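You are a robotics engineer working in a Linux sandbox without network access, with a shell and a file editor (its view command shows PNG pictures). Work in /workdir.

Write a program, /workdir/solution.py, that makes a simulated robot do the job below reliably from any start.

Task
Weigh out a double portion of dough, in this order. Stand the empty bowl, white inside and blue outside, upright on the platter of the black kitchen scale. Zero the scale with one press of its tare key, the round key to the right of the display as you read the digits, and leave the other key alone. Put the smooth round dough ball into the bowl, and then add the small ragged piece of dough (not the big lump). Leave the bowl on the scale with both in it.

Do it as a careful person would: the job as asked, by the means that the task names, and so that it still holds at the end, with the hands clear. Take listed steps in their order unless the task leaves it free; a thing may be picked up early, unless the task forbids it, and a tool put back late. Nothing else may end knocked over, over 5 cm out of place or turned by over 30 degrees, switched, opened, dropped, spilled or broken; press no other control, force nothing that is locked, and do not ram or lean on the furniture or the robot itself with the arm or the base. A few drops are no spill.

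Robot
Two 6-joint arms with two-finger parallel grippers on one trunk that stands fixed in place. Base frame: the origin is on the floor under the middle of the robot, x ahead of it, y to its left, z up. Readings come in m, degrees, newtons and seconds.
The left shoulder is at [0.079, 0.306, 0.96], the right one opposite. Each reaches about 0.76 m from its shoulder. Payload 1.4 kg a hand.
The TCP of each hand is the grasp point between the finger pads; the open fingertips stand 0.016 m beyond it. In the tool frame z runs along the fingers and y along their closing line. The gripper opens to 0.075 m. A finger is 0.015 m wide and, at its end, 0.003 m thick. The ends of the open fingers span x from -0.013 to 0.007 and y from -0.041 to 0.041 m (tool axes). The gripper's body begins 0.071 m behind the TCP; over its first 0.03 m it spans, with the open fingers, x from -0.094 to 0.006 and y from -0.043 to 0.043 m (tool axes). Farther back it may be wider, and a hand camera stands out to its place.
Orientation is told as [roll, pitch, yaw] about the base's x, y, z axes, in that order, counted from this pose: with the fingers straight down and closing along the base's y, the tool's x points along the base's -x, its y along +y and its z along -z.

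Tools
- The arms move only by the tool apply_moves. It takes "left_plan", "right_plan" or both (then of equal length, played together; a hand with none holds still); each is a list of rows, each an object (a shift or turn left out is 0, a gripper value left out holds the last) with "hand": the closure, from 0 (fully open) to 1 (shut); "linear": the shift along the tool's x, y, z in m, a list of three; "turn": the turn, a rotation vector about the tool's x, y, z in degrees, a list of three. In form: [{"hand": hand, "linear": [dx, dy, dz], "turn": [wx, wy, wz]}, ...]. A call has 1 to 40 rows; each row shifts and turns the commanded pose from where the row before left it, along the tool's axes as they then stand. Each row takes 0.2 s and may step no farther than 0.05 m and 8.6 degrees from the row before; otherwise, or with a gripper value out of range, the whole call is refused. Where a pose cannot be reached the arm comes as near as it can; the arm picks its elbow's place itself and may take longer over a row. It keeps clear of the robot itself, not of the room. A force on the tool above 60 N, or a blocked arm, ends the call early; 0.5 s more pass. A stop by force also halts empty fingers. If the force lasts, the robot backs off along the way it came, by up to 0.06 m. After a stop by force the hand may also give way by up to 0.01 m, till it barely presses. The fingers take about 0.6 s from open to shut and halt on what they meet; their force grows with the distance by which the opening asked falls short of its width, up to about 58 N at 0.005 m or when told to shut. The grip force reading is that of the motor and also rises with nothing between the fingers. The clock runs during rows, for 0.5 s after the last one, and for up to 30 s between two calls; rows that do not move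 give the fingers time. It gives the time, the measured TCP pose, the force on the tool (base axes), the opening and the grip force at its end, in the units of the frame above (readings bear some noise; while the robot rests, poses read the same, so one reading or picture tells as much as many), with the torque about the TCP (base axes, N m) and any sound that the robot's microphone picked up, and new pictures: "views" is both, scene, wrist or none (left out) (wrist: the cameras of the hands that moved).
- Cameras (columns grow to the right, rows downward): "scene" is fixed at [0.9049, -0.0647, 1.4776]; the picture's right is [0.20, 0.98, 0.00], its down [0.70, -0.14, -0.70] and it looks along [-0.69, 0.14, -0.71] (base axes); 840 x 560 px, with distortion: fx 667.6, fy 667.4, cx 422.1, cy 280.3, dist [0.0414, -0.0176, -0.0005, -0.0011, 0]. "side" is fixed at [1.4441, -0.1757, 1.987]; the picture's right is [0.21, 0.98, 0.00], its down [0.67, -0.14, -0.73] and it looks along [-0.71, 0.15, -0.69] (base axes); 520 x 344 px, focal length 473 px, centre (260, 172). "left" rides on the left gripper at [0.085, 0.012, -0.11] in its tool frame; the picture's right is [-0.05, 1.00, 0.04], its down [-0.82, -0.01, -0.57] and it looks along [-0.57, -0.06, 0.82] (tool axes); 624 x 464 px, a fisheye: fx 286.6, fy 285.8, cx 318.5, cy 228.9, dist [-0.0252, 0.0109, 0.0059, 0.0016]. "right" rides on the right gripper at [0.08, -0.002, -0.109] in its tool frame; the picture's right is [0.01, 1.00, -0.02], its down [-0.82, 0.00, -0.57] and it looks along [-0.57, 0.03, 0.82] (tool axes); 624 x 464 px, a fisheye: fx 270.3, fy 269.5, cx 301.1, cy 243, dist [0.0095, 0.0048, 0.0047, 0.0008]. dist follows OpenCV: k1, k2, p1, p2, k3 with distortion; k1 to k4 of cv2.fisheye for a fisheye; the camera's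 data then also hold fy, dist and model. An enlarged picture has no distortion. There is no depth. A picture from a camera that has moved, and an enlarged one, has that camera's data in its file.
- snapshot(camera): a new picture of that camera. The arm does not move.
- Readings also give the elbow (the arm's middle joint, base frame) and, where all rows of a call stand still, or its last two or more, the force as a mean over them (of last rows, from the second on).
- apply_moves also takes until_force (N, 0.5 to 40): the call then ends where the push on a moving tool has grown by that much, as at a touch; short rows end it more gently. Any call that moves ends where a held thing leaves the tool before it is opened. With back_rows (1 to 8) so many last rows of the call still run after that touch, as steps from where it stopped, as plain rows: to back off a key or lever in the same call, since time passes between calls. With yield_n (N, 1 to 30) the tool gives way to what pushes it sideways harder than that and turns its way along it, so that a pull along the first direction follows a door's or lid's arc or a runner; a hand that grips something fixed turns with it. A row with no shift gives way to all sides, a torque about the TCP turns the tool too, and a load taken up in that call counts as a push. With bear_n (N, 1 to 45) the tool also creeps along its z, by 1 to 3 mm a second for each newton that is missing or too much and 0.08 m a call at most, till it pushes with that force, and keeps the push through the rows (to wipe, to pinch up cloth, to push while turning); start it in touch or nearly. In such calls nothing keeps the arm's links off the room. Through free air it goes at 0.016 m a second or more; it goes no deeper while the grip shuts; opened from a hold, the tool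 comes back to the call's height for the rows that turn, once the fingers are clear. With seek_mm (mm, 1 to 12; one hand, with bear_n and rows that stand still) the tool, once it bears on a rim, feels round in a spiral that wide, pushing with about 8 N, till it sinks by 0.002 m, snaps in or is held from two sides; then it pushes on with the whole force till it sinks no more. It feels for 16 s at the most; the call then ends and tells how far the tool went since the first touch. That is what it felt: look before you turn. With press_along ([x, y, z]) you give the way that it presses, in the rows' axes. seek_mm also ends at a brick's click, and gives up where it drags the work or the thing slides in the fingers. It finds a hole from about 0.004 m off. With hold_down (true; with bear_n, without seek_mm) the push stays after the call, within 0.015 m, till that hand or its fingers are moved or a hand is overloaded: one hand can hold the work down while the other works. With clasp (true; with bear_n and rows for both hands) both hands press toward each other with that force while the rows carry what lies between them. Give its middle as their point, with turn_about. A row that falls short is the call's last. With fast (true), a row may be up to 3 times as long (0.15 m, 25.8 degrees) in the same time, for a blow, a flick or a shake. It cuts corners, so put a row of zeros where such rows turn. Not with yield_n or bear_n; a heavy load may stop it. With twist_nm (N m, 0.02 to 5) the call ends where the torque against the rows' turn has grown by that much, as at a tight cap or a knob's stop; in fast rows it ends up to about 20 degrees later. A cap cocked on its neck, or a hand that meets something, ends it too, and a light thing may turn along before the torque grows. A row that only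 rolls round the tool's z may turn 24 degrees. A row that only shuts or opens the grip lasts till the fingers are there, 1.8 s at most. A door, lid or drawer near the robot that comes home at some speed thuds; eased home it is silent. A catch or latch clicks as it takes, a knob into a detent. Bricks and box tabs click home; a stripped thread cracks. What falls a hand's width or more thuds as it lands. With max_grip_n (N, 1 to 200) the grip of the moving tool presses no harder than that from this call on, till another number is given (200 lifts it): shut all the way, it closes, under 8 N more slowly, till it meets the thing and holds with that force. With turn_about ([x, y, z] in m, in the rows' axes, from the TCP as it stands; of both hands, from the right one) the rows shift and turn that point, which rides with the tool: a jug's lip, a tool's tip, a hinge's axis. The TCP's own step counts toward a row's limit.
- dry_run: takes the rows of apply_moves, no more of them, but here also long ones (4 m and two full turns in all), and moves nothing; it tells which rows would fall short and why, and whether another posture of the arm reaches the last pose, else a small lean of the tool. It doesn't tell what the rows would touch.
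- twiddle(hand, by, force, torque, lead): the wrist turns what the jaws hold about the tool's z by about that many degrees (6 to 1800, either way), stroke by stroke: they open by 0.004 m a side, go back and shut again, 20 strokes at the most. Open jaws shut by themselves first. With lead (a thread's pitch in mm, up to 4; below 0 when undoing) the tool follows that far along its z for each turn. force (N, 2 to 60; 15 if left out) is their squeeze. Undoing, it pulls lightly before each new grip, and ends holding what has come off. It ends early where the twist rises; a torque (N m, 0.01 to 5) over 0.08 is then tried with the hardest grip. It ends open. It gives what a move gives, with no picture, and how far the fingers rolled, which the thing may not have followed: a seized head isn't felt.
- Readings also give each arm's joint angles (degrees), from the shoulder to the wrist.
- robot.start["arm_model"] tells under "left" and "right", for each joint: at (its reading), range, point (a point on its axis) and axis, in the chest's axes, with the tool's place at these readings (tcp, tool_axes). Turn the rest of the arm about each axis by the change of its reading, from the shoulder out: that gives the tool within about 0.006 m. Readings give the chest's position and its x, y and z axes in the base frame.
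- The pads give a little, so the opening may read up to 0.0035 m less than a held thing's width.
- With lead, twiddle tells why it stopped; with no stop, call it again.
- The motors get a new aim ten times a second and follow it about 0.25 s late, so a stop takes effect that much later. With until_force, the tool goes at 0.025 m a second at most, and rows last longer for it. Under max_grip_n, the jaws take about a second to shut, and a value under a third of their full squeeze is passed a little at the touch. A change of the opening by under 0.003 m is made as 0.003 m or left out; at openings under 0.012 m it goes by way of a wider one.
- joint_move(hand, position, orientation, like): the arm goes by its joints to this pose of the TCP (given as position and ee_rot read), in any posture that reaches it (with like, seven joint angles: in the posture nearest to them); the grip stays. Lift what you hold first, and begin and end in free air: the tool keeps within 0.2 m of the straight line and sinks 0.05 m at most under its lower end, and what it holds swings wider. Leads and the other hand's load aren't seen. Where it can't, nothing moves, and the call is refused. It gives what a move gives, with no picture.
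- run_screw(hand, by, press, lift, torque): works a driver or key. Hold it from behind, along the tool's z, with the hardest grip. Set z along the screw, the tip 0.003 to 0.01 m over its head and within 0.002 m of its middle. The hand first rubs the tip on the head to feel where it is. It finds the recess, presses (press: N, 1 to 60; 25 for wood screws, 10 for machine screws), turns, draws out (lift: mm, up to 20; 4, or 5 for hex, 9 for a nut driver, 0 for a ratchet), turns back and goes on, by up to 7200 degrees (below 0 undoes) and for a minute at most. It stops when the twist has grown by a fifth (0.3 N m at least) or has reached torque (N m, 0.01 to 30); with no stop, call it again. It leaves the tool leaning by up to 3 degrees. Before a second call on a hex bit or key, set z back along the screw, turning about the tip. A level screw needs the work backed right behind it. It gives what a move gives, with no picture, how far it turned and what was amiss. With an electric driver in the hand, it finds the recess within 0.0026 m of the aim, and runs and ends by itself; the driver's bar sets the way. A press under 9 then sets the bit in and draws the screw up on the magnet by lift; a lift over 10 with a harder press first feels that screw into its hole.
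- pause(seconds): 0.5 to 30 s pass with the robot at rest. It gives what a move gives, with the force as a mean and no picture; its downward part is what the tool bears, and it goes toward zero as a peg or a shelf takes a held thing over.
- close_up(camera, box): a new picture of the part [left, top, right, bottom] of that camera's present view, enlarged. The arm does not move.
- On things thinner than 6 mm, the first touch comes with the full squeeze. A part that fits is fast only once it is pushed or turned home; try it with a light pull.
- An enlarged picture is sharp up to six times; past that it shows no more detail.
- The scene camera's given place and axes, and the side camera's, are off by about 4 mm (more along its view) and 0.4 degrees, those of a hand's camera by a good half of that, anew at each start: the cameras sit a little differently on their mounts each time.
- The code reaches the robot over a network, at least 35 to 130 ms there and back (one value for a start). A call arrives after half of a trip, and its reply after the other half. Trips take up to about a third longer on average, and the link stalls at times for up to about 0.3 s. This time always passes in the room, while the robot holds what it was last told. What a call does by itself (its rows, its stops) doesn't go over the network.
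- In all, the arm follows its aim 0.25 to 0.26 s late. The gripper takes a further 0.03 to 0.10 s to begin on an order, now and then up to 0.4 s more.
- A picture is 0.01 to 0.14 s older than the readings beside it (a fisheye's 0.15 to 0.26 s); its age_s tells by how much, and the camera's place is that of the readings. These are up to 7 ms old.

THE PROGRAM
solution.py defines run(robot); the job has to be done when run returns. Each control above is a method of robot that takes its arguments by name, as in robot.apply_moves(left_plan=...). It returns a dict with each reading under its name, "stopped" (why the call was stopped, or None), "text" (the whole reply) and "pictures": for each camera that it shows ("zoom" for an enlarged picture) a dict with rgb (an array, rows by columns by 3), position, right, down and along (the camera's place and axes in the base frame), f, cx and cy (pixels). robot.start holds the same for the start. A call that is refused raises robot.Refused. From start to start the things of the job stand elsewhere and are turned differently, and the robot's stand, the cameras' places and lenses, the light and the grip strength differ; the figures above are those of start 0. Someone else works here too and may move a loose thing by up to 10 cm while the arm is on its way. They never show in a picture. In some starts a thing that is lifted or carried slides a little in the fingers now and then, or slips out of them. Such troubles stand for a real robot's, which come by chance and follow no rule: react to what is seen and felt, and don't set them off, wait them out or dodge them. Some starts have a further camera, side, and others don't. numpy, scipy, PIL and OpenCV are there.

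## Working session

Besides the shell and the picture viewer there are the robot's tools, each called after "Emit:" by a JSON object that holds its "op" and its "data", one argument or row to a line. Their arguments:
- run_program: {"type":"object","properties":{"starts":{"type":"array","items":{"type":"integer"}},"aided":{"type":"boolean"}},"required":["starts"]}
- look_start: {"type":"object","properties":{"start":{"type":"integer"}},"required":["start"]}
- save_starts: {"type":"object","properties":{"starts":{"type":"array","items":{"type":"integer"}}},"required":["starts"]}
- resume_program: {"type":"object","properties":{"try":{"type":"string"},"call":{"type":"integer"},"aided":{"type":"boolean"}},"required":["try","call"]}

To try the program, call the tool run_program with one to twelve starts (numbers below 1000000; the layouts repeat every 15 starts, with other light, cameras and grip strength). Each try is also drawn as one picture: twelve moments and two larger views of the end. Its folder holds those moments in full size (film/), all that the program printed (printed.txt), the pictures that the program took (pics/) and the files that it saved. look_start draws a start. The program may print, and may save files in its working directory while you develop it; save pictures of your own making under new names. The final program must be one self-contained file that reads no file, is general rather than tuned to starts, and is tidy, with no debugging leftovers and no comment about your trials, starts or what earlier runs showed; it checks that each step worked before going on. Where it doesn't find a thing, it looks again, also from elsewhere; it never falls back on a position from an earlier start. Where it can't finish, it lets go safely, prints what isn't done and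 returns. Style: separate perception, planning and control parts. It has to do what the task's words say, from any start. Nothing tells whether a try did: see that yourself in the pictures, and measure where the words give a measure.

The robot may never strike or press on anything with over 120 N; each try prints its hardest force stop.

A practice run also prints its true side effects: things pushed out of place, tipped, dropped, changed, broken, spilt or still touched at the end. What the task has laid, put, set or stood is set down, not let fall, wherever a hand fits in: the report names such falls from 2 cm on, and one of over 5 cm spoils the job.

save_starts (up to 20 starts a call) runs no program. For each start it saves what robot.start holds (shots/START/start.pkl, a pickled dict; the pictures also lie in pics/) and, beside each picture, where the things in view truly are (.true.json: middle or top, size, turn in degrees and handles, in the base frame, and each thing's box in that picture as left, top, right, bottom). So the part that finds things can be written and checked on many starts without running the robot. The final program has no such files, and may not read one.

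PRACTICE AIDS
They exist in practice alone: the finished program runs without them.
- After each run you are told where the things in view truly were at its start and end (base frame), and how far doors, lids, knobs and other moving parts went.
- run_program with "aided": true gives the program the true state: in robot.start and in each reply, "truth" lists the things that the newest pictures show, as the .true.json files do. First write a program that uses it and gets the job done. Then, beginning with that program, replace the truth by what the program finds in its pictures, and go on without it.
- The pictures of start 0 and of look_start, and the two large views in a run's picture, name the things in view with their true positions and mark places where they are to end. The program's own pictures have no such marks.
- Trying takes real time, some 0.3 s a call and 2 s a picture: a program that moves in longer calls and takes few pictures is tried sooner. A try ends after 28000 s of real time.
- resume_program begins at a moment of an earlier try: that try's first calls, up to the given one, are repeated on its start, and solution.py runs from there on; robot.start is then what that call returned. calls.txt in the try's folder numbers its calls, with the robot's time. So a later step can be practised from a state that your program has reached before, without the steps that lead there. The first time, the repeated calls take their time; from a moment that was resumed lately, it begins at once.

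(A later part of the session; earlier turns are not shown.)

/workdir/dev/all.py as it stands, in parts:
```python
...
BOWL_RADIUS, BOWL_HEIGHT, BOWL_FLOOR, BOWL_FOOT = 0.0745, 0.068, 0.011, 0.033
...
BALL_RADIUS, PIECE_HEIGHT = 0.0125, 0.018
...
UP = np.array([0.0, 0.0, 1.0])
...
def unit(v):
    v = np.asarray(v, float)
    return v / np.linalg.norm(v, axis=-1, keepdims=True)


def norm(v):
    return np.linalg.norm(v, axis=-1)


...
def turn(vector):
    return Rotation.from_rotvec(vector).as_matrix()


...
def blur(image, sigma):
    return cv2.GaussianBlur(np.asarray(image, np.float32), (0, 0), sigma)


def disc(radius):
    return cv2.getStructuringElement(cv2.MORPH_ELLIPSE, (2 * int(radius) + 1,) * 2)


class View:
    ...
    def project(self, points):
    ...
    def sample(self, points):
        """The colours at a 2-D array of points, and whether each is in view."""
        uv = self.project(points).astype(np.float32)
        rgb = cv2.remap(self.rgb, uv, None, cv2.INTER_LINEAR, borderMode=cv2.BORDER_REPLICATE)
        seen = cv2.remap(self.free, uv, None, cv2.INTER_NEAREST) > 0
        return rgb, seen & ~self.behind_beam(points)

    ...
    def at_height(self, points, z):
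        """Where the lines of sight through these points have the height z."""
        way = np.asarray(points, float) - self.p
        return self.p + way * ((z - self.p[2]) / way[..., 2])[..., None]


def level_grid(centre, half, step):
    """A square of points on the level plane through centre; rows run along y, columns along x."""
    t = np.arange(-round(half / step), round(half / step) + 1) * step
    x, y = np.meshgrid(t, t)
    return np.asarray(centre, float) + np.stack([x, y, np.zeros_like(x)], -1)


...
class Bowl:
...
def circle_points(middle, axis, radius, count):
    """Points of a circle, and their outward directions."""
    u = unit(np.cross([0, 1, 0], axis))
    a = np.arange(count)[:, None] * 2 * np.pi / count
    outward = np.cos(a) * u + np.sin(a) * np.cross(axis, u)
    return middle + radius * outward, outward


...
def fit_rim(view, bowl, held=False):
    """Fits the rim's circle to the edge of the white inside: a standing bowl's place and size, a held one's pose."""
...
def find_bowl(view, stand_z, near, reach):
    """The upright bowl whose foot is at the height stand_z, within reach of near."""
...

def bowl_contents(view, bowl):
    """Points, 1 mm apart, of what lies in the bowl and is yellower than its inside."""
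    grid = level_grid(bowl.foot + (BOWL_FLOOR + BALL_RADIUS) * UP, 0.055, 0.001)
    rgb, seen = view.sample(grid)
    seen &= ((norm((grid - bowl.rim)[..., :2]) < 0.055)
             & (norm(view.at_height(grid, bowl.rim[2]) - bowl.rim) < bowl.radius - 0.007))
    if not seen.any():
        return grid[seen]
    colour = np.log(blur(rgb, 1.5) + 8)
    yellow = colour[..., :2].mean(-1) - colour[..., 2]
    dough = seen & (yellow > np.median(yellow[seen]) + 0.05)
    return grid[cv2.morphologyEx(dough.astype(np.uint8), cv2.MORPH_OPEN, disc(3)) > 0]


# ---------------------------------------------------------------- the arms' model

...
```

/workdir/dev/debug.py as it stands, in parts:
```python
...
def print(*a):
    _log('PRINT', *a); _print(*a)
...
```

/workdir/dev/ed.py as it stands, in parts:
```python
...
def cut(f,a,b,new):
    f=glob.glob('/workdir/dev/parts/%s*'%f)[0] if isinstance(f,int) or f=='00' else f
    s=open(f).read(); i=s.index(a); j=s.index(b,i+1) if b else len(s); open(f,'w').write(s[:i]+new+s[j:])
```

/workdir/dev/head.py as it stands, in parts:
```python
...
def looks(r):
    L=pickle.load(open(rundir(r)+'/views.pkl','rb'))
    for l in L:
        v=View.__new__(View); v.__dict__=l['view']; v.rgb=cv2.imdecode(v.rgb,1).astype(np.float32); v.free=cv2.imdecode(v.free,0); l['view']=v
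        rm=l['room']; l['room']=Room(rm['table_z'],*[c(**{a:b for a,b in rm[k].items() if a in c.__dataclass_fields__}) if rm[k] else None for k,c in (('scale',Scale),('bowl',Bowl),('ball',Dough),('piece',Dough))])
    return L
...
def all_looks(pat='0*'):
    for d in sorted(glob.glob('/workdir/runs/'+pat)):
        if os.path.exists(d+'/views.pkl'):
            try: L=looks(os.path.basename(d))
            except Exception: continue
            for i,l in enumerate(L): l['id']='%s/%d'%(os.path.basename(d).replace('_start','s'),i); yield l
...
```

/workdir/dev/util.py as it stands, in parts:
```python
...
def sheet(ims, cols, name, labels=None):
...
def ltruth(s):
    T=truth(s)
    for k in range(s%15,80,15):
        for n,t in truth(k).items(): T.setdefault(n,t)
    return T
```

```bash
cd /workdir/dev && cat parts/70_job*
```

```text
def place_of(thing):
    return thing.rim if isinstance(thing, Bowl) else thing.display if isinstance(thing, Scale) else thing.middle


def surroundings(middle, radius):
    return circle_points(middle, UP, radius, 4)[0]


class Job:
    """The steps of the task."""

    def __init__(self, robot):
        self.robot = robot
        self.arms = self.left, self.right = Arm(robot, "left"), Arm(robot, "right")
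        self.table = Table(View(robot.start["pictures"]["scene"]))
        self.room = Room(TABLE_GUESS)
        self.handled = set()  # the things that the fingers have been at
        self.reading, self.contents = None, []  # the display and the bowl's inside after the last finished step

    def planner(self, arm):
        other = self.right if arm is self.left else self.left
        p, R = other.pose
        return Planner(arm.model, arm.camera, self.room, p + R @ [-0.02, 0, TIP_Z], arm.gap,
                       arm.load and arm.load.shape)

    def go(self, arm, q, within=0.005):
        arm.travel(self.planner(arm), q, within)

    def go_home(self, arm):
        if np.abs(arm.q - arm.home).max() > 0.1:
            self.go(arm, arm.home, 0.02)

    # Finding things

    def scene_view(self):
        return self.table.adopt(self.robot.snapshot(camera="scene")["pictures"]["scene"])

    def views_of(self, arm, targets, distance, count):
        """Yields views of the targets, each from another place."""
        tried = []
        for _ in range(count):
            tried.append(self.planner(arm).lookout(targets, arm.q, distance, tried))
            self.go(arm, tried[-1], 0.01)
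            yield arm.look(self.table)[0]

    def find(self, kind, view, near=None, reach=0.14):
        room = self.room
        if near is None:
            near, reach = np.r_[WORK_MIDDLE, room.table_z], 0.62
        if kind == "scale":
            return find_scale(view, room.table_z, near, reach)
        if kind == "bowl":
            on_scale = room.scale and find_bowl(view, room.scale.platter[2], room.scale.platter, 0.07)
            return on_scale or find_bowl(view, room.table_z, near, reach)

        def on_table(grid):
            allowed = grid[..., 0] > 0
            if room.scale:
                allowed &= ~room.scale.covers(view.at_height(grid, room.scale.display[2]), -0.005)
            if room.bowl:
                allowed &= norm(view.at_height(grid, room.bowl.rim[2]) - room.bowl.rim) > room.bowl.radius
            return allowed

        return find_dough(view, kind, room.table_z, near, reach, on_table)

    def search(self, kind):
        """Looks for a thing with the scene camera, then with the hands' cameras from several places."""
        known = getattr(self.room, kind)
        spots = [(place_of(known)[:2], 0.22, 3)] if known else []
        views = (self.views_of(self.left if y > -0.1 else self.right,
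                               surroundings([x, y, self.room.table_z + 0.015], 0.03), distance, count)
                 for (x, y), distance, count in spots + [(spot, 0.28, 1) for spot in SEARCH_SPOTS])
        for view in itertools.chain([self.scene_view()], itertools.chain.from_iterable(views)):
            found = self.find(kind, view)
            if found:
                return setattr(self.room, kind, found)
        raise NotFound(f"the {kind} wasn't found")

    def sight(self, kind, view):
        """Takes in where a known thing is now; gives how far it has moved, or None if it isn't seen."""
        before = place_of(getattr(self.room, kind))
        found = self.find(kind, view, before)
        if not found:
            return None
        setattr(self.room, kind, found)
        return norm(place_of(found) - before)

    def look_over(self, arm, kind, radius):
        """Sights a thing from above with the hand's camera."""
        for view in self.views_of(arm, surroundings(place_of(getattr(self.room, kind)), radius), 0.2, 3):
            if self.sight(kind, view) is not None:
                return
        raise Trouble(f"the hand's camera doesn't see the {kind}")

    def close_in(self, arm, kind, plan, standoff):
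        """Brings the hand near the planned posture, following the thing if it has moved; gives the posture."""
        q = plan(self.planner(arm))
        for _ in range(5):
            self.go(arm, self.planner(arm).step_out(q, standoff, turns=False), 0.003)
            moved = self.sight(kind, arm.look(self.table)[0])
            if moved is None and kind not in DOUGH_GAPS:  # so near, dough may be lost in the hand's shadow
                raise Trouble(f"the {kind} isn't under the hand")
            q = plan(self.planner(arm))
            if (moved or 0) < 0.01 and np.abs(q - arm.q).max() < 0.45:
                return q
        raise Trouble(f"the hand didn't get near the {kind}")

    def survey(self):
        """Measures the table's height and finds the things."""
        arm = self.left
        for x, y in SEARCH_SPOTS:
            if arm.look(self.table, survey=True)[1]:
                break
            self.table.correct(-self.table.drift)
            self.go(arm, self.planner(arm).lookout([x + 0.1, y, TABLE_GUESS], arm.home, 0.35))
        else:
            raise Trouble("the table's height wasn't found")
        self.room.table_z = self.table.z
        for kind in ("scale", "bowl", "ball", "piece"):
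            setattr(self.room, kind, self.find(kind, self.table.scene))

    def read_scale(self):
        """Sights the scale and the bowl on it; gives the display's reading and the bowl's contents."""
        room = self.room
        targets = np.r_[[room.scale.point(side, 0) for side in (-0.055, -0.02, 0.02, 0.055)],
                        surroundings(room.bowl.foot + 0.025 * UP, 0.03), surroundings(room.bowl.rim, 0.055)]
        for view in self.views_of(self.left, targets, 0.24, 3):
            if None not in (self.sight("scale", view), self.sight("bowl", view)):
                reading = read_display(view, room.scale)
                if reading is not None:
                    return reading, bowl_contents(view, room.bowl)
        raise Trouble("the scale can't be read")

    # Letting go

    def release(self, arm):
        """Opens the fingers and draws them back."""
        arm.load = None
        arm.play([arm.q], [0.004])
        arm.set_gap(max(arm.gap + 0.014, 0.03))
        arm.shift(0.06 * unit(UP - arm.pose[1][:, 2]))

    def touch_down(self, arm, depth):
        """Lowers the hand till it or its load rests on something; gives whether it does."""
        return any(pressed > 0.004 for pressed in arm.sink(depth, 0.003))

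    def put_back(self, arm):
        """Sets the hand's load down where it was taken or, if it doesn't get there, where it is."""
        p, R = arm.model.pose(arm.load.taken_at)
        with contextlib.suppress(Trouble):
            self.go(arm, arm.model.joints(p + 0.004 * arm.load.weight * UP, R))
        with contextlib.suppress(Trouble):
            self.touch_down(arm, 0.2)
        arm.load = None
        arm.play([arm.q], [0.004])
        arm.set_gap(0.035)

    def withdraw(self):
        """Brings both hands home, empty."""
        for arm in self.arms:
            with contextlib.suppress(Trouble):
                if arm.load:
                    self.put_back(arm)
                self.go_home(arm)

    # The bowl

    def bowl_is_placed(self):
        bowl = self.room.bowl
        return norm(bowl.foot - self.room.scale.platter) < 0.018 and bowl.axis[2] > 0.99

    def bowl_arm(self):
        """The arm that is nearer to the bowl and the platter, unless only the other one can take the bowl."""
        room = self.room
        for arm in sorted(self.arms, key=lambda arm: max(norm((place - arm.model.kinematics.base)[:2])
                                                         for place in (room.bowl.rim, room.scale.platter))):
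            arm.set_gap(PINCH_GAP)
            with contextlib.suppress(NoRoom):
                self.planner(arm).rim_pinch(room.bowl, arm.q)
                return arm
        raise NoRoom("neither hand gets to the bowl")

    def take_bowl(self, arm):
        """Pinches the bowl's wall and lifts it a little; gives the bowl in the tool frame."""
        room = self.room
        self.go(arm, self.close_in(arm, "bowl", lambda planner: planner.rim_pinch(room.bowl, arm.q), 0.055), 0.003)
        self.handled.add("bowl")
        arm.set_gap(0.0, BOWL_GRIP_N)
        if arm.gap < 0.002:
            raise Trouble("the fingers missed the bowl's rim")
        p, R = arm.pose
        held = Bowl((room.bowl.rim - p) @ R, room.bowl.axis @ R, room.bowl.radius)
        arm.load = Load(bowl_shape(held), 3.0, arm.q)
        arm.shift(0.025 * UP)
        return held

    def watch_bowl(self, arm, held):
        """Sees how the bowl hangs in the fingers; gives it in the tool frame, and the view past it."""
        view = arm.look(self.table)[0]
        if arm.gap < 0.002:
            raise Slipped("the bowl left the fingers")
        p, R = arm.pose
        bowl = Bowl(p + R @ held.rim, R @ held.axis, held.radius)
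        for _ in range(2):
            bowl = fit_rim(view, bowl, held=True) or bowl
        if bowl.score > 0.7:
            held = Bowl((bowl.rim - p) @ R, bowl.axis @ R, held.radius)
            arm.load.shape = bowl_shape(held)
        view.free = view.free.copy()
        view.block(p + arm.load.shape[:, :3] @ R.T)
        return held, view

    def carry_bowl(self, arm, held):
        """Brings the held bowl to just above the platter, following the scale if it has moved."""
        room = self.room
        held = self.watch_bowl(arm, held)[0]
        room.scale = self.find("scale", self.scene_view()) or room.scale
        for _ in range(3):
            platter = room.scale.platter
            self.go(arm, self.planner(arm).bowl_set_down(held, platter + 0.028 * UP, arm.q), 0.008)
            held, view = self.watch_bowl(arm, held)
            if self.sight("scale", view) is None and not scale_stands(view, room.scale):
                if self.sight("scale", self.scene_view()) is None:
                    break
            if norm(room.scale.platter - platter) < 0.015:
                self.go(arm, self.planner(arm).bowl_set_down(held, room.scale.platter + 0.008 * UP, arm.q))
                return held
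        raise Trouble("the scale isn't under the bowl")

    def move_bowl(self, arm):
        room = self.room
        held = self.take_bowl(arm)
        stood, room.bowl = room.bowl, None
        try:
            held = self.carry_bowl(arm, held)
            if not self.touch_down(arm, 0.035):
                raise Trouble("the bowl didn't meet the platter")
        except Trouble:
            if arm.gap > 0.002:
                self.put_back(arm)
            self.release(arm)
            room.bowl = stood
            raise
        p, R = arm.pose
        room.bowl = Bowl(p + R @ held.rim, UP, held.radius)
        self.release(arm)

    def place_bowl(self):
        self.search("scale")
        self.search("bowl")
        if not self.bowl_is_placed():
            arm = self.bowl_arm()
            self.look_over(arm, "bowl", 0.06)
            self.move_bowl(arm)
            self.sight("bowl", arm.look(self.table)[0])
            self.go_home(self.right)
        self.reading, self.contents = self.read_scale()
        if not self.bowl_is_placed():
            raise Trouble("the bowl doesn't stand in the middle of the platter")

    # The tare key

    def press_key(self):
        arm, room = self.left, self.room
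        arm.set_gap(0.0)
        self.go(arm, self.close_in(arm, "scale", lambda planner: planner.key_press(
            room.scale.tare_key + 0.006 * UP, arm.q), 0.02), 0.002)
        clicked = False
        for pressed in arm.sink(0.035, 0.002):
            if clicked or pressed > 0.02:
                break
            clicked = "click" in arm.reply["text"]
        arm.shift(0.015 * UP)

    def tare(self):
        """Presses the key, but only while the display still shows the bowl's weight."""
        reading = self.read_scale()[0] if "key" in self.handled else self.reading
        if "key" not in self.handled or not (shows_one_digit(reading) or reading_change(self.reading, reading) > 0.45):
            self.handled.add("key")
            self.press_key()
            reading = self.read_scale()[0]
        if not shows_one_digit(reading):
            raise Trouble("the display doesn't show zero")
        self.reading = reading

    # The dough

    def carry_dough(self, q, within):
        """The grip is so light that the robot may report a slip where there is none; the cameras decide."""
        for _ in range(3):
            with contextlib.suppress(Slipped):
                return self.go(self.left, q, within)
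        raise Trouble("the dough keeps slipping")

    def take_dough(self, kind):
        """Picks a portion up; gives the point on which it lay, in the tool frame."""
        arm, room = self.left, self.room
        wide, narrow = DOUGH_GAPS[kind]
        arm.set_gap(wide)
        self.look_over(arm, kind, 0.025)
        lookout = arm.q
        self.go(arm, self.close_in(arm, kind, lambda planner: planner.dough_grasp(getattr(room, kind), arm.q), 0.03),
                0.002)
        self.handled.add(kind)
        if not arm.squeeze(narrow):
            arm.set_gap(wide)
            raise Trouble(f"the fingers missed the dough {kind}")
        dough, (p, R) = getattr(room, kind), arm.pose
        shape = dough_shape(dough)
        shape[:, :3] = (shape[:, :3] - p) @ R * [1, 0, 1]
        arm.load = Load(shape, 0.0, arm.q)
        setattr(room, kind, None)
        self.carry_dough(lookout, 0.01)
        view = arm.look(self.table)[0]
        view.free = view.free.copy()
        view.block(circle_points(arm.pose[0] + arm.pose[1] @ shape[1, :3], arm.pose[1][:, 2], 0.03, 12)[0])
        setattr(room, kind, self.find(kind, view, dough.middle))
        if getattr(room, kind):
            arm.load = None
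            raise Trouble(f"the dough {kind} stayed on the table")
        return (dough.foot - p) @ R * [1, 0, 1]

    def put_dough(self, held):
        arm, room = self.left, self.room

        def set_down():
            return self.planner(arm).dough_set_down(held, room.bowl.foot + BOWL_FLOOR * UP, arm.q)

        p, R = arm.model.pose(set_down())
        self.carry_dough(arm.model.joints(p + 0.07 * UP, R), 0.005)
        if self.sight("bowl", arm.look(self.table)[0]) is None:
            self.sight("bowl", self.scene_view())
        self.carry_dough(set_down(), 0.003)
        self.release(arm)

    def add_dough(self, kind):
        room = self.room
        if kind in self.handled or not getattr(room, kind):
            self.search(kind)
        self.put_dough(self.take_dough(kind))
        reading, contents = self.read_scale()
        signs = [reading_change(self.reading, reading) > 0.45, len(contents) > len(self.contents) + 100]
        if not all(signs):
            self.withdraw()
            with contextlib.suppress(NotFound):
                self.search(kind)
            if getattr(room, kind) or not any(signs):
                raise Trouble(f"the dough {kind} isn't in the bowl")
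        self.reading, self.contents = reading, contents
        if kind == "ball" and len(contents):
            room.ball = Dough(kind, contents.mean(0), 0.0, 2 * BALL_RADIUS, 2 * BALL_RADIUS)

    def persist(self, step):
        """Does a step; after trouble the hands withdraw and it begins anew with a fresh look."""
        for tries_left in reversed(range(6)):
            try:
                return step()
            except (Trouble, self.robot.Refused) as trouble:
                print(f"Trouble: {trouble}.")
                self.withdraw()
                if not tries_left or isinstance(trouble, NotFound):
                    raise


def run(robot):
    job = Job(robot)
    steps = [("finding the things", job.survey),
             ("standing the bowl on the scale", job.place_bowl),
             ("zeroing the scale", job.tare),
             ("putting the dough ball into the bowl", lambda: job.add_dough("ball")),
             ("adding the ragged piece of dough", lambda: job.add_dough("piece"))]
    for done, (_, step) in enumerate(steps):
        try:
            job.persist(step)
        except (Trouble, robot.Refused):
            print("Not done: " + "; ".join(name for name, _ in steps[done:]) + ".")
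            return
    job.withdraw()
    print("Done: the bowl stands on the zeroed scale with both portions of dough in it.")
```

```bash
cd /workdir/dev && cat debug.py head.py ed.py build.sh lg.sh t_do.py; cat st.py si.py
```

```text
# ---- development only
import pickle, time, traceback
np.set_printoptions(suppress=True, linewidth=200, precision=4)
_LOG = open('log.txt', 'w'); _V = []; _T = {}; _ST = {'t': 0, 'n': 0}
def _log(*a):
    _LOG.write('%5.1f #%d ' % (_ST['t'], _ST['n']) + ' '.join(str(x) for x in a) + '\n'); _LOG.flush()
_print = print
def print(*a):
    _log('PRINT', *a); _print(*a)
class _Spy:
    def __init__(s, r):
        s.r = r; s.start = r.start; s.Refused = r.Refused; s.note(r.start)
    def note(s, rep):
        _ST['t'] = rep.get('time_s', _ST['t'])
        for t in rep.get('truth') or []:
            o = _T.get(t['name']); _T[t['name']] = t
            if o and 'centre' in t and norm(np.subtract(t['centre'], o['centre'])) > .0025: _log('   truth moved', t['name'], t['centre'], t.get('tilt'))
            if t['name'].endswith('key') and abs(t['now']) > 1e-4: _log('   key', t['name'], t['now'])
    def __getattr__(s, k):
        def f(**kw):
            rep = getattr(s.r, k)(**kw); _ST['n'] += 1; s.note(rep)
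            extra = [l for l in rep['text'].split('\n') if not l.startswith(('left_', 'right_', 'chest', 'time_s'))]
            if k in ('apply_moves', 'joint_move') and (rep['stopped'] or any(w in ' '.join(extra) for w in ('short', 'sound', 'thud', 'click'))): _log('   TEXT', extra)
            if k == 'dry_run' and 'short' in rep['text']: _log('   DRY', rep['text'][:200])
            return rep
        return f
def _wrap(c, n, after):
    g = getattr(c, n)
    def f(*a, **k):
        t = time.process_time(); r = g(*a, **k); after(r, time.process_time() - t, *a, **k); return r
    setattr(c, n, f)
def _mm(v): return (np.asarray(v) * 1e3).round(1)
_wrap(Table, 'register', lambda r, t, s, v, span, *a, **k: _ST.update(area=r[0]))
def _lk(r, t, s, *a, **k):
    v = copy.copy(r[0]); v.rgb = cv2.imencode('.png', v.rgb.astype(np.uint8))[1]; v.free = cv2.imencode('.png', v.free)[1]
    _V.append(dict(view=v.__dict__, truth=copy.deepcopy(_T), pose=s.pose, gap=s.gap, z=a[0].z, t=_ST['t'], step=_ST.get('step'), room={k: getattr(x, '__dict__', x) for k, x in _ST['job'].room.__dict__.items()}))
    _log('look', len(_V) - 1, s.name, 'ok' if r[1] else 'NOT REGISTERED', 'area %.3f' % _ST['area'], 'jump', _mm(s.pose[0] - r[0].pivot), 'tcp', _mm(s.pose[0] - [0, 0, a[0].z]), 'cpu %.1f' % t)
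_wrap(Arm, 'look', _lk)
_N = dict(bowl='cereal bowl', scale='tare key', ball='dough ball', piece='torn dough piece')
def _fd(r, t, s, kind, view, *a, **k):
    p = None if r is None else r.tare_key if kind == 'scale' else place_of(r)
    _log('find', kind, 'hand' if view.fisheye else 'scene', 'NONE' if r is None else '%s err %s score %.2f' % (_mm(p), _mm(p - _T[_N[kind]]['centre']) if _N[kind] in _T else '', r.score), 'cpu %.1f' % t)
_wrap(Job, 'find', _fd)
_wrap(Job, '__init__', lambda r, t, s, *a: _ST.update(job=s))
_wrap(Planner, 'best', lambda r, t, s, *a: _log('plan', a[-1], np.degrees(r).round().astype(int), 'ypr', Rotation.from_matrix(s.model.pose(r)[1] @ FINGERS_DOWN).as_euler('ZYX', degrees=True).round().astype(int), 'clear', _mm(s.clearances(r)).round().astype(int), 'cpu %.1f' % t))
_wrap(Planner, 'route', lambda r, t, s, *a: _log('route', len(r), 'cpu %.1f' % t))
_wrap(Arm, 'travel', lambda r, t, s, pl, q, *a, **k: _log('arrived', _mm(s.pose[0] - s.model.pose(q)[0]), 'F', s.reply[s.name + '_force'], 'gap', s.gap, s.grip))
_wrap(Arm, 'set_gap', lambda r, t, s, *a, **k: _log('grip', s.gap, s.reply[s.name + '_grip_force']))
_F = []; _G = []
_wrap(Arm, 'send', lambda r, t, s, rows, **k: _G.append((s.name, _ST['t'], s.gap, s.grip, bool(s.load), any('hand' in x for x in rows), min([norm(s.pose[0] - _T[n]['centre']) for n in ('dough ball', 'torn dough piece') if n in _T] + [9]))))
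_wrap(Arm, 'play', lambda r, t, s, *a: _F.append((s.name, _ST['t'], s.aim.copy(), s.q.copy(), s.gap)))
_sink = Arm.sink
def _s(s, *a, **k):
    for x in _sink(s, *a, **k):
        _log('sink', _mm(x), _mm(s.pose[0]), s.reply[s.name + '_force']); yield x
Arm.sink = _s
def _wf(n, after):
    g = globals()[n]
    def f(*a, **k):
        r = g(*a, **k); after(r, *a, **k); return r
    globals()[n] = f
_wf('fit_rim', lambda f, v, b, held=False: held and _log('held', _mm(b.rim), b.axis.round(3), f and (_mm(f.rim - b.rim).tolist(), f.axis.round(3).tolist(), round(float(f.score), 2))))
_wf('reading_change', lambda r, *a: _log('reading_change %.2f' % r))
_wf('shows_one_digit', lambda r, *a: _log('one_digit', r))
_wf('scale_stands', lambda r, *a: _log('scale_stands', r))
_wf('bowl_contents', lambda r, *a: _log('contents', len(r), len(r) and _mm(r.mean(0))))
_wrap(Job, 'scene_view', lambda r, t, s: _log('scene view'))
for _n in ('place_bowl', 'tare', 'add_dough', 'withdraw', 'put_back', 'release', 'read_scale', 'search'):
    def _pre(n=_n, g=getattr(Job, _n)):
        def f(s, *a, **k):
            _ST['step'] = n; _log('==', n, *[x for x in a if isinstance(x, str)]); return g(s, *a, **k)
        setattr(Job, n, f)
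    _pre()
_run = run
def run(robot):
    try: _run(_Spy(robot))
    except Exception as e: print('EXC', repr(e)); _log(traceback.format_exc())
    pickle.dump(_G, open('grip.pkl', 'wb')); pickle.dump(_F, open('joints.pkl', 'wb')); pickle.dump(_V, open('views.pkl', 'wb'))
import glob,sys
exec(compile(''.join(open(f).read() for f in sorted(glob.glob('/workdir/dev/parts/*.py'))),'/workdir/dev/all.py','exec'))
open('/workdir/dev/all.py','w').write(''.join(open(f).read() for f in sorted(glob.glob('/workdir/dev/parts/*.py'))))
cv2.setNumThreads(1)
from core0 import pose, Kin
from util import *
np.set_printoptions(suppress=True,linewidth=200,precision=4)
def mask_hand(v,P,R,gap):
    for s in (-1,1):
        g=gap/2
        pts=np.array([[x,s*(g+t),z] for x,z,T in [(.007,.016,.003),(-.005,.016,.003),(.007,-.062,.028),(-.09,-.062,.028),(-.09,-.05,.028),(.007,-.05,.028)] for t in (0,T)])
        pts=np.concatenate([pts[:,None]*(1-t)+pts[None]*t for t in (0,.25,.5)]).reshape(-1,3)
        uv=v.project(P+pts@R.T); uv=uv[uv[:,0]>-5000]
        cv2.fillConvexPoly(v.free,cv2.convexHull(uv.astype(np.int32)),0)
    pts=np.array([[x,y,z] for x in (-.094,.006) for y in (-.06,.06) for z in (-.058,-.085,-.13)])
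    uv=v.project(P+pts@R.T); uv=uv[uv[:,0]>-5000]
    cv2.fillConvexPoly(v.free,cv2.convexHull(uv.astype(np.int32)),0)
    v.free=cv2.erode(v.free,disc(8))
SUR={**pickle.load(open('/workdir/dev/sur0.pkl','rb')),**pickle.load(open('/workdir/dev/sur1.pkl','rb'))}
def views(s):
    S=load(s); z,dr,p,R=SUR[s]
    a=View(S['pictures']['scene']); a.shift(dr[:6])
    v=View(S['pictures']['left']); mask_hand(v,*pose(S,'left'),.075); v.p,v.R=p,R
    return z,a,v
def rundir(r): return sorted(glob.glob(f'/workdir/runs/*_start{r}'))[-1] if isinstance(r,int) else '/workdir/runs/'+r
def looks(r):
    L=pickle.load(open(rundir(r)+'/views.pkl','rb'))
    for l in L:
        v=View.__new__(View); v.__dict__=l['view']; v.rgb=cv2.imdecode(v.rgb,1).astype(np.float32); v.free=cv2.imdecode(v.free,0); l['view']=v
        rm=l['room']; l['room']=Room(rm['table_z'],*[c(**{a:b for a,b in rm[k].items() if a in c.__dataclass_fields__}) if rm[k] else None for k,c in (('scale',Scale),('bowl',Bowl),('ball',Dough),('piece',Dough))])
    return L
def true_room(s,placed=True):
    T=ltruth(s); z=T['cereal bowl']['foot_top_z'][0]; a=np.radians(T['kitchen scale']['yaw'])
    sc=Scale(np.r_[T['tare key']['centre'][:2],z+KEY_HEIGHT]-KEY_SIDE*heading(a),a)
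    c=np.array(T['torn dough piece']['corners'])[:,:2]; ax=np.linalg.eigh(np.cov(c.T))[1][:,1]
    return Room(z,sc,Bowl((sc.platter if placed else np.r_[T['cereal bowl']['centre'][:2],z])+BOWL_HEIGHT*UP,UP,.0745),Dough('ball',np.r_[T['dough ball']['centre'][:2],z+BALL_RADIUS],0,.027,.027),Dough('piece',np.r_[T['torn dough piece']['centre'][:2],z+.009],np.arctan2(ax[1],ax[0]),.046,.028))
def tool_cam(s,h='left',gap=.04):
    S=load(s); P,R=pose(S,h); v=View(S['pictures'][h]); v.p=R.T@(v.p-P); v.R=R.T@v.R; return without_gripper(v,gap)
def all_looks(pat='0*'):
    for d in sorted(glob.glob('/workdir/runs/'+pat)):
        if os.path.exists(d+'/views.pkl'):
            try: L=looks(os.path.basename(d))
            except Exception: continue
            for i,l in enumerate(L): l['id']='%s/%d'%(os.path.basename(d).replace('_start','s'),i); yield l
def true_scale(l):
    T=l['truth']
    if 'tare key' not in T or 'kitchen scale' not in T: return None
    a=np.radians(T['kitchen scale']['yaw']); return Scale(np.r_[T['tare key']['centre'][:2],l['z']+KEY_HEIGHT]-KEY_SIDE*heading(a),a)
import glob
def sub(f,a,b):
    f=glob.glob('/workdir/dev/parts/%s*'%f)[0] if isinstance(f,int) or f=='00' else f
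    s=open(f).read(); assert s.count(a)==1,(f,s.count(a),a); open(f,'w').write(s.replace(a,b))
def cut(f,a,b,new):
    f=glob.glob('/workdir/dev/parts/%s*'%f)[0] if isinstance(f,int) or f=='00' else f
    s=open(f).read(); i=s.index(a); j=s.index(b,i+1) if b else len(s); open(f,'w').write(s[:i]+new+s[j:])
#!/bin/bash
cd /workdir/dev
if [ "$1" = final ]; then cat parts/*.py > ../solution.py; else cat parts/*.py debug.py > ../solution.py; fi
python -c "compile(open('/workdir/solution.py').read(),'s','exec')"; wc -l ../solution.py
#!/bin/bash
# lg.sh start from_time to_time
d=$(ls -d /workdir/runs/*_start$1 | tail -1)
awk -v a=${2:-0} -v b=${3:-9999} '$1>=a && $1<=b' $d/log.txt | grep -v " route \|scene view" | sed -e 's/ cpu [0-9.]*//' -e 's/\[ */[/g' -e 's/  */ /g' -e 's/ F \[[^]]*\]//' -e "s/\"[a-z]* joints allow[^\"]*\", //" | cut -c1-170
from head import *
from multiprocessing import Pool
N=dict(ball='dough ball',piece='torn dough piece')
def one(idn,v,z,T,room,tcp,handled):
    out=[]; job=Job.__new__(Job); job.room=replace(room,table_z=z); job.handled=handled
    for k,n in N.items():
        if n not in T: continue
        c=np.array(T[n]['centre']); lying=c[2]-z<.024; c[2]=z+.011
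        if not lying and norm((c-tcp)[:2])<.04: continue
        vis=lying and v.sample(circle_points(c,UP,.014,8)[0][None])[1].all() and (norm(v.p-c)<.42 or not v.fisheye)
        f=job.find(k,v)
        e=f and norm((f.middle-c)[:2])
        at=c if vis and not (e and e>.03) else f.middle if f else None
        out.append(dict(id=idn,k=k,vis=vis,near=norm(tcp-c)<.06,e=e,hand=v.fisheye,im=None if at is None else gam(v.sample(facing_grid(v,at,.04,.0007))[0],.7)))
    return out
def run_(d):
    if isinstance(d,int):
        z,a,v=views(d); r=true_room(d,False); return sum([one('%d%s'%(d,t),w,z,ltruth(d),r,np.ones(3),set()) for t,w in (('',a),('h',v))],[])
    return sum([one(l['id'][1:],l['view'],l['z'],l['truth'],l['room'],l['pose'][0],set()) for l in all_looks(d) if l['room'].bowl and l['t']>45],[])
R=sum(Pool(2).map(run_,[os.path.basename(d) for p in sys.argv[1:] for d in glob.glob('/workdir/runs/'+p)]+list(range(80)),1),[])
for k in N:
    for nm,r in (('scene',[x for x in R if not x['hand']]),('far',[x for x in R if x['hand'] and not x['near']]),('near',[x for x in R if x['near']])):
        r=[x for x in r if x['k']==k]; print(k,nm,'vis',sum(x['vis'] for x in r),'missed',sum(bool(x['vis'] and x['e'] is None) for x in r),'off',sum(bool(x['e'] and .008<x['e']<.03) for x in r),'false',sum(bool(x['e'] and x['e']>.03) for x in r))
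B=[x for x in R if x['im'] is not None and ((x['vis'] and x['e'] is None and not x['near']) or (x['e'] and x['e']>.008))]
B.sort(key=lambda x:(x['e'] is None,x['k']))
sheet([x['im'] for x in B[:84]],12,'a.png',['%s%s %s'%(x['k'][0],'' if x['e'] is None else min(99,round(x['e']*1e3)),x['id']) for x in B[:84]])
from head import *
# st.py scale cols start:time ...
k=float(sys.argv[1]); ims=[];lab=[]; C={}
for a in sys.argv[3:]:
    s,t=a.split(':'); s=int(s) if s.isdigit() else s
    L=C.setdefault(s,None) or looks(s); C[s]=L
    i=int(np.argmin([abs(l['t']-float(t)) for l in L]))
    ims.append(cv2.resize(gam(L[i]['view'].rgb,.7),None,fx=k,fy=k,interpolation=cv2.INTER_AREA)); lab.append('%s #%d'%(a,i))
sheet(ims,int(sys.argv[2]),'a.png',lab)
from head import *
# si.py scale cols 020s12/11 ...
k=float(sys.argv[1]); ims=[]; C={}
for a in sys.argv[3:]:
    r,i=a.split('/'); r=r.replace('s','_start')
    if r not in C: C[r]=looks(r)
    ims.append(cv2.resize(gam(C[r][int(i)]['view'].rgb,.7),None,fx=k,fy=k,interpolation=cv2.INTER_AREA))
sheet(ims,int(sys.argv[2]),'a.png',sys.argv[3:])
```

View /workdir/start0/pics/000_scene.png

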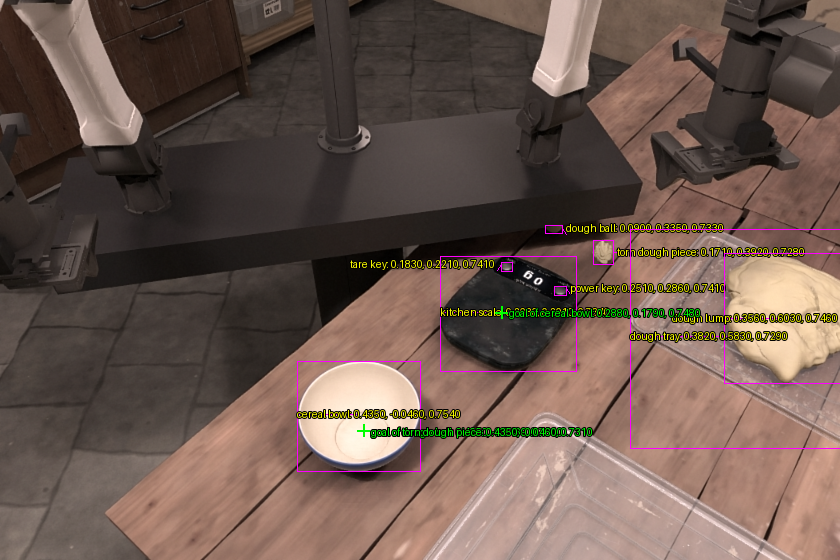

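```bash
cd /workdir/dev && cat util.py; python -c "
from head import *
T=ltruth(0)
for k,v in T.items(): print(k,{a:b for a,b in v.items() if a not in ('corners','name','box')})
"; ls /workdir/runs | tail -30
```

```text
import pickle, json, glob, numpy as np, cv2, os
def load(s):
    return pickle.load(open(f'/workdir/shots/{s}/start.pkl','rb'))
def truth(s):
    T={}
    for f in glob.glob(f'/workdir/shots/{s}/pics/*.true.json'):
        for t in json.load(open(f))['things']: T.setdefault(t['name'],t)
    return T
def sheet(ims, cols, name, labels=None):
    h=max(i.shape[0] for i in ims); w=max(i.shape[1] for i in ims)
    rows=(len(ims)+cols-1)//cols
    S=np.zeros((rows*h,cols*w,3),np.uint8)
    for k,i in enumerate(ims):
        if i.ndim==2: i=np.dstack([i]*3)
        i=np.ascontiguousarray(i).copy()
        if labels is not None: cv2.putText(i,str(labels[k]),(4,16),0,0.55,(0,255,0),1)
        S[k//cols*h:k//cols*h+i.shape[0],k%cols*w:k%cols*w+i.shape[1]]=i
    cv2.imwrite('/workdir/view/'+name,S[...,::-1])
def rd(f): return cv2.imread(f)[...,::-1].copy()
def pic(run,name):
    d=glob.glob(f'/workdir/runs/{run}*')[0]
    p=json.load(open(f'{d}/pics/{name}.json')); p['rgb']=rd(f'{d}/pics/{name}.png'); return p
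def gam(i,g=0.6): return (255*(i/255.)**g).astype(np.uint8)
def ltruth(s):
    T=truth(s)
    for k in range(s%15,80,15):
        for n,t in truth(k).items(): T.setdefault(n,t)
    return T
cereal bowl {'centre': [0.435, -0.046, 0.754], 'size': [0.15, 0.148, 0.068], 'yaw': 123.0, 'tilt': 0, 'foot_top_z': [0.72, 0.788]}
scale platter {'top': [0.288, 0.179, 0.748], 'size': [0.132, 0.124], 'yaw': -136.0}
tare key {'centre': [0.183, 0.221, 0.741], 'handles': [[0.183, 0.221, 0.743]], 'moves': 'slides', 'axis': [0.0, 0.0, -1.0], 'now': -0.0, 'shut_open': [0.0, 0.002]}
dough ball {'centre': [0.09, 0.335, 0.733], 'top_z': 0.745}
torn dough piece {'centre': [0.171, 0.392, 0.728], 'top_z': 0.739}
power key {'centre': [0.251, 0.286, 0.741], 'handles': [[0.251, 0.286, 0.743]], 'moves': 'slides', 'axis': [0.0, 0.0, -1.0], 'now': -0.0, 'shut_open': [0.0, 0.002]}
dough lump {'centre': [0.356, 0.603, 0.746], 'top_z': 0.786}
kitchen scale {'centre': [0.268, 0.201, 0.734], 'size': [0.16, 0.212, 0.028], 'yaw': -136.0, 'tilt': 0, 'foot_top_z': [0.721, 0.748]}
dough tray {'centre': [0.382, 0.583, 0.729], 'size': [0.288, 0.361, 0.016], 'yaw': 128.0, 'tilt': 0, 'foot_top_z': [0.72, 0.737]}
005_start14
005_start2
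006_start0
010_start10
010_start2
011_start10
012_start10
012_start14
012_start2
012_start21
012_start3
012_start5
013_start10
014_start10
015_start10
015_start14
015_start2
015_start21
015_start3
015_start5
016_start5
017_start10
018_start2
019_start10
020_start1
020_start12
020_start3
020_start4
020_start7
020_start8
```

```bash
cd /workdir/dev && cat > t_in.py <<'E'
from head import *
ims=[];lab=[]
for l in all_looks('020*'):
    if l['step']!='read_scale' or not l['room'].bowl: continue
    T=l['truth']; b=l['room'].bowl; v=l['view']
    c=np.array(T['cereal bowl']['centre']); 
    n=sum(norm((np.array(T[k]['centre'])-c)[:2])<.06 for k in ('dough ball','torn dough piece') if k in T)
    if n==0 and len([x for x in lab if x.startswith('0')])>3: continue
    g=level_grid(np.r_[c[:2],l['z']+.028+.022],.06,.0008); rgb,seen=v.sample(g)
    col=np.log(blur(rgb,1.5)+8); y=col[...,:2].mean(-1)-col[...,2]; y-=np.median(y)
    ims.append(np.vstack([rgb.astype(np.uint8),np.dstack([np.clip(100+y*900,0,255).astype(np.uint8)]*3)])); lab.append('%d %s'%(n,l['id'][3:]))
sheet(ims,8,'a.png',lab)
E
python t_in.py
```

```text
(no output)
```

View /workdir/view/a.png

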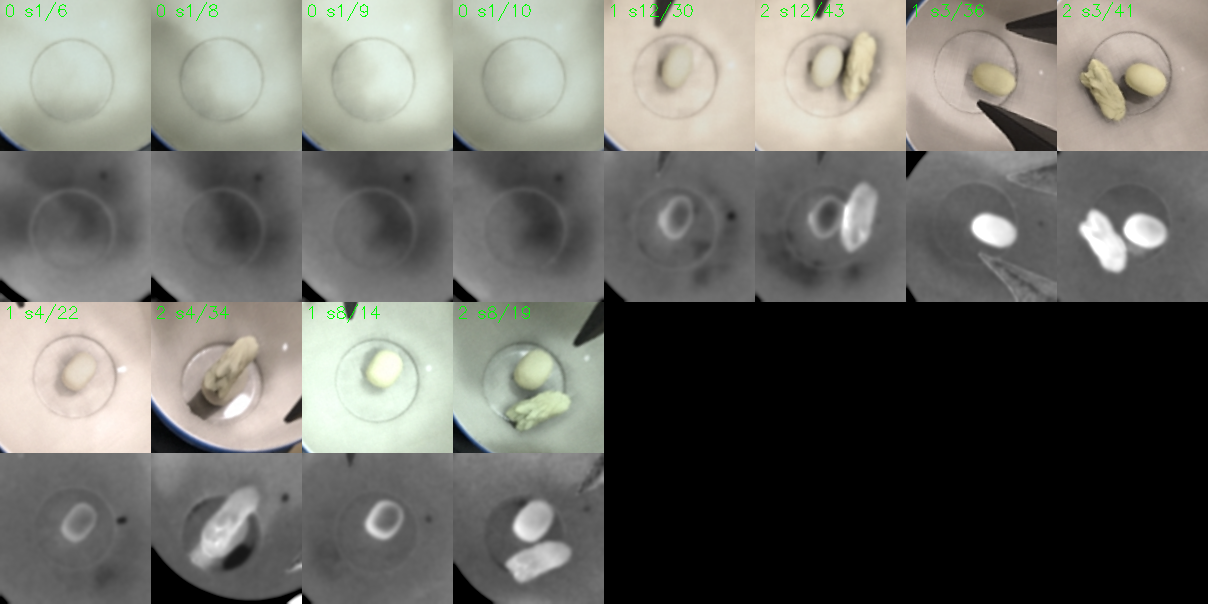

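```bash
cd /workdir/dev && cp -r parts parts_bak1 && cat > e1.py <<'E'
from ed import *
cut(35,'def bowl_contents',None,'''def bowl_contents(view, bowl):
    """Points, 1 mm apart, of what lies in the bowl and is yellower than its inside."""
    grid = level_grid(bowl.foot + (BOWL_FLOOR + BALL_RADIUS) * UP, 0.06, 0.001)
    rgb, seen = view.sample(grid)
    seen &= norm(view.at_height(grid, bowl.rim[2]) - bowl.rim) < bowl.radius - 0.007
    seen &= norm((grid - bowl.rim)[..., :2]) < 0.055
    colour = np.log(blur(rgb, 1.5) + 8)
    yellow = colour[..., :2].mean(-1) - colour[..., 2]
    yellow[~seen] = np.median(yellow)
    dough = seen & (cv2.morphologyEx(yellow, cv2.MORPH_TOPHAT, disc(19)) > 0.06)
    dough = cv2.morphologyEx(dough.astype(np.uint8), cv2.MORPH_CLOSE, disc(8))
    return grid[cv2.morphologyEx(dough, cv2.MORPH_OPEN, disc(6)) > 0]


''')
E
python e1.py; cat > t_in.py <<'E'
from head import *
ims=[];lab=[]
for pat in sys.argv[1:]:
  for l in all_looks(pat):
    if l['step']!='read_scale' or not l['room'].bowl: continue
    T=l['truth']; v=l['view']
    c=np.array(T['cereal bowl']['centre']); 
    b=find_bowl(v,l['z']+.028,c,.03)
    if not b: continue
    n=sum(norm((np.array(T[k]['centre'])-c)[:2])<.06 for k in ('dough ball','torn dough piece') if k in T)
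    P=bowl_contents(v,b)
    print(l['id'],n,len(P),((P.mean(0)-T['dough ball']['centre'])[:2]*1e3).round() if n==1 and len(P) else '',end='; ')
E
python t_in.py '020*'
cat > t_h.py <<'E'
from head import *
def fit_held_rim(view, bowl, pinch):
    hinge = unit(np.cross(UP, bowl.rim - pinch))
    fits = []
    for droop in np.radians([0, 10, 20, 30]):
        T = turn(droop*hinge)
        guess = Bowl(pinch + T @ (bowl.rim - pinch) - 0.03*droop*UP, T @ bowl.axis, bowl.radius)
        for _ in range(2): guess = fit_rim(view, guess, held=True) or guess
        fits.append(guess); print('  ',droop.round(2),guess.rim.round(3),guess.axis.round(2),round(guess.score,2))
    return max(fits, key=lambda b:b.score)
L=looks('020_start7'); last=None
for i,l in enumerate(L[:9]):
    print(i,l['t'],l['gap'],l['room'].bowl and l['room'].bowl.rim, l['truth']['cereal bowl']['centre'], l['truth']['cereal bowl']['tilt'])
E
python t_h.py; ./lg.sh 7 10 45
```

```text
020s1/6 0 0 ; 020s1/8 0 0 ; 020s1/9 0 0 ; 020s1/10 0 0 ; 020s1/11 0 0 ; 020s1/12 0 0 ; 020s1/13 0 0 ; 020s12/6 0 0 ; 020s12/11 0 0 ; 020s12/12 0 0 ; 020s12/14 0 0 ; 020s12/16 0 0 ; 020s12/17 0 0 ; 020s12/18 0 0 ; 020s12/19 0 0 ; 020s12/20 0 0 ; 020s12/21 0 0 ; 020s12/22 0 0 ; 020s12/23 0 0 ; 020s12/24 0 0 ; 020s12/25 0 0 ; 020s12/30 1 0 ; 020s12/43 2 1011 ; 020s3/8 0 0 ; 020s3/14 0 0 ; 020s3/20 0 0 ; 020s3/21 0 0 ; 020s3/22 0 0 ; 020s3/23 0 0 ; 020s3/24 0 0 ; 020s3/25 0 0 ; 020s3/36 1 746 [-2. -1.]; 020s3/41 2 2030 ; 020s4/6 0 0 ; 020s4/9 0 0 ; 020s4/10 0 0 ; 020s4/11 0 235 ; 020s4/12 0 0 ; 020s4/13 0 0 ; 020s4/14 0 0 ; 020s4/15 0 0 ; 020s4/16 0 0 ; 020s4/17 0 0 ; 020s4/22 1 0 ; 020s4/34 2 1470 ; 020s7/6 0 0 ; 020s7/12 0 0 ; 020s7/14 0 0 ; 020s7/15 0 0 ; 020s7/16 0 0 ; 020s7/17 0 0 ; 020s7/18 0 0 ; 020s8/6 0 0 ; 020s8/7 0 0 ; 020s8/9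 0 0 ; 020s8/14 1 0 ; 020s8/19 2 1871 ; 0 1.1 0.0749 None [0.564, -0.14, 0.749] 0
1 13.3 0.0399 [ 0.5676 -0.144   0.7834] [0.564, -0.14, 0.749] 0
2 21.9 0.0399 [ 0.567  -0.1445  0.7834] [0.564, -0.14, 0.749] 0
3 31.1 0.0115 None [0.564, -0.141, 0.771] 0
4 43.2 0.0046 None [0.388, 0.094, 0.784] 2
5 53.7 0.0297 [0.3883 0.1062 0.823 ] [0.394, 0.111, 0.777] 0
6 65.5 0.0749 [0.3947 0.1079 0.8114] [0.394, 0.111, 0.777] 0
7 75.3 0.0399 [0.3947 0.1082 0.8114] [0.394, 0.111, 0.777] 0
8 82.6 0.0399 [0.3945 0.1072 0.8114] [0.394, 0.111, 0.777] 0
 12.5 #7 arrived [1.2 0.7 -0.9] gap 0.0399 0.0
 13.3 #8 look 1 right ok area 0.115 jump [4.7 -4.4 2.1] tcp [508. -122.6 145.5]
 13.3 #8 find bowl hand [567. -144.5 783.4] err [3. -4.5 34.4] score 1.00
 13.3 #8 plan take the bowl [30 52 79 34 11 -35] ypr [65 -4 -19] clear [34 264 162 106 258 14 388 386 775 88 136]
 21.1 #10 arrived [0.1 -0.2 -1.7] gap 0.0399 0.0
 21.9 #11 look 2 right ok area 0.070 jump [-0.8 1.6 -0.4] tcp [490.7 -109.7 107.5]
 21.9 #11 find bowl hand [568.9 -144.5 783.4] err [4.9 -4.5 34.4] score 1.00
 21.9 #11 plan take the bowl [30 53 77 35 12 -30] ypr [61 -5 -19] clear [34 261 161 110 261 15 393 388 767 88 130]
 26.3 #13 arrived [-2.4 0.4 0. ] gap 0.0399 0.0
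 27.3 #14 truth moved cereal bowl [0.568, -0.14, 0.75] 1
 28.3 #15 grip 0.0115 50.3
 30.3 #17 truth moved cereal bowl [0.564, -0.141, 0.771] 0
 31.1 #18 look 3 right ok area 0.034 jump [-0. -0.1 -1.1] tcp [501.9 -113.9 77.7]
 31.1 #18 held [566.4 -145. 804.9] [0.015 -0.005 1. ] ([1.5, 0.8, 1.3], [0.009, 0.008, 1.0], 0.96)
 31.1 #18 held [567.9 -144.1 806.2] [0.009 0.008 1. ] ([-0.1, 0.1, 0.0], [0.009, 0.008, 1.0], 0.96)
 31.1 #19 find scale scene [278.2 130.3 737.4] err [1.2 -4.7 1.4] score 1.79
 31.1 #19 plan set the bowl down [48 30 104 30 -14 -109] ypr [161 -5 -18] clear [56 103 11 34 72 191 185 297 147 16]
 39.9 #21 truth moved cereal bowl [0.398, 0.097, 0.787] 22
 39.9 #21 truth moved tare key [0.267, 0.151, 0.736] None
 39.9 #21 truth moved kitchen scale [0.353, 0.138, 0.729] 0
 39.9 #21 truth moved power key [0.33, 0.221, 0.736] None
 41.2 #23 truth moved cereal bowl [0.386, 0.093, 0.778] 2
 42.4 #25 truth moved cereal bowl [0.388, 0.094, 0.784] 2
 42.4 #25 arrived [-2.8 -4.6 -5.9] gap 0.0046 49.6
 43.2 #26 look 4 right ok area 0.084 jump [-1. -5.5 -1.1] tcp [365.3 22.7 103.2]
 43.2 #26 held [385.3 92.7 829.7] [0.014 0.032 0.999] ([0.3, -16.0, 10.8], [0.104, 0.111, 0.988], 0.64)
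 43.2 #26 held [385.6 76.7 840.5] [0.104 0.111 0.988] ([-1.2, -5.4, 4.5], [0.097, 0.143, 0.985], 0.68)
 43.2 #26 find scale hand NONE
 43.2 #26 scale_stands True
 43.2 #26 plan set the bowl down [48 33 104 26 -14 -110] ypr [161 -5 -18] clear [36 95 11 14 58 184 178 290 128 16]
```

```bash
cd /workdir/dev && cat >> t_h.py <<'E'
l=L[4]; v=l['view']
b=fit_held_rim(v,Bowl(np.array([.3853,.0927,.8297]),unit([.014,.032,.999]),L[2]['room'].bowl.radius),l['pose'][0])
im=gam(v.rgb,.7).copy()
for uv in v.project(circle_points(b.rim,b.axis,b.radius,60)[0]): cv2.circle(im,tuple(uv.astype(int)),2,(255,0,0),-1)
sheet([gam(L[3]['view'].rgb,.7),im],2,'a.png')
E
python t_h.py | tail -4
```

```text
   0.0 [0.384 0.069 0.846] [0.09 0.15 0.99] 0.69
   0.17 [0.388 0.092 0.819] [-0.02  0.03  1.  ] 1.0
   0.35 [0.388 0.092 0.819] [-0.02  0.03  1.  ] 1.0
   0.52 [0.388 0.083 0.845] [ 0.24 -0.03  0.97] 0.65
```

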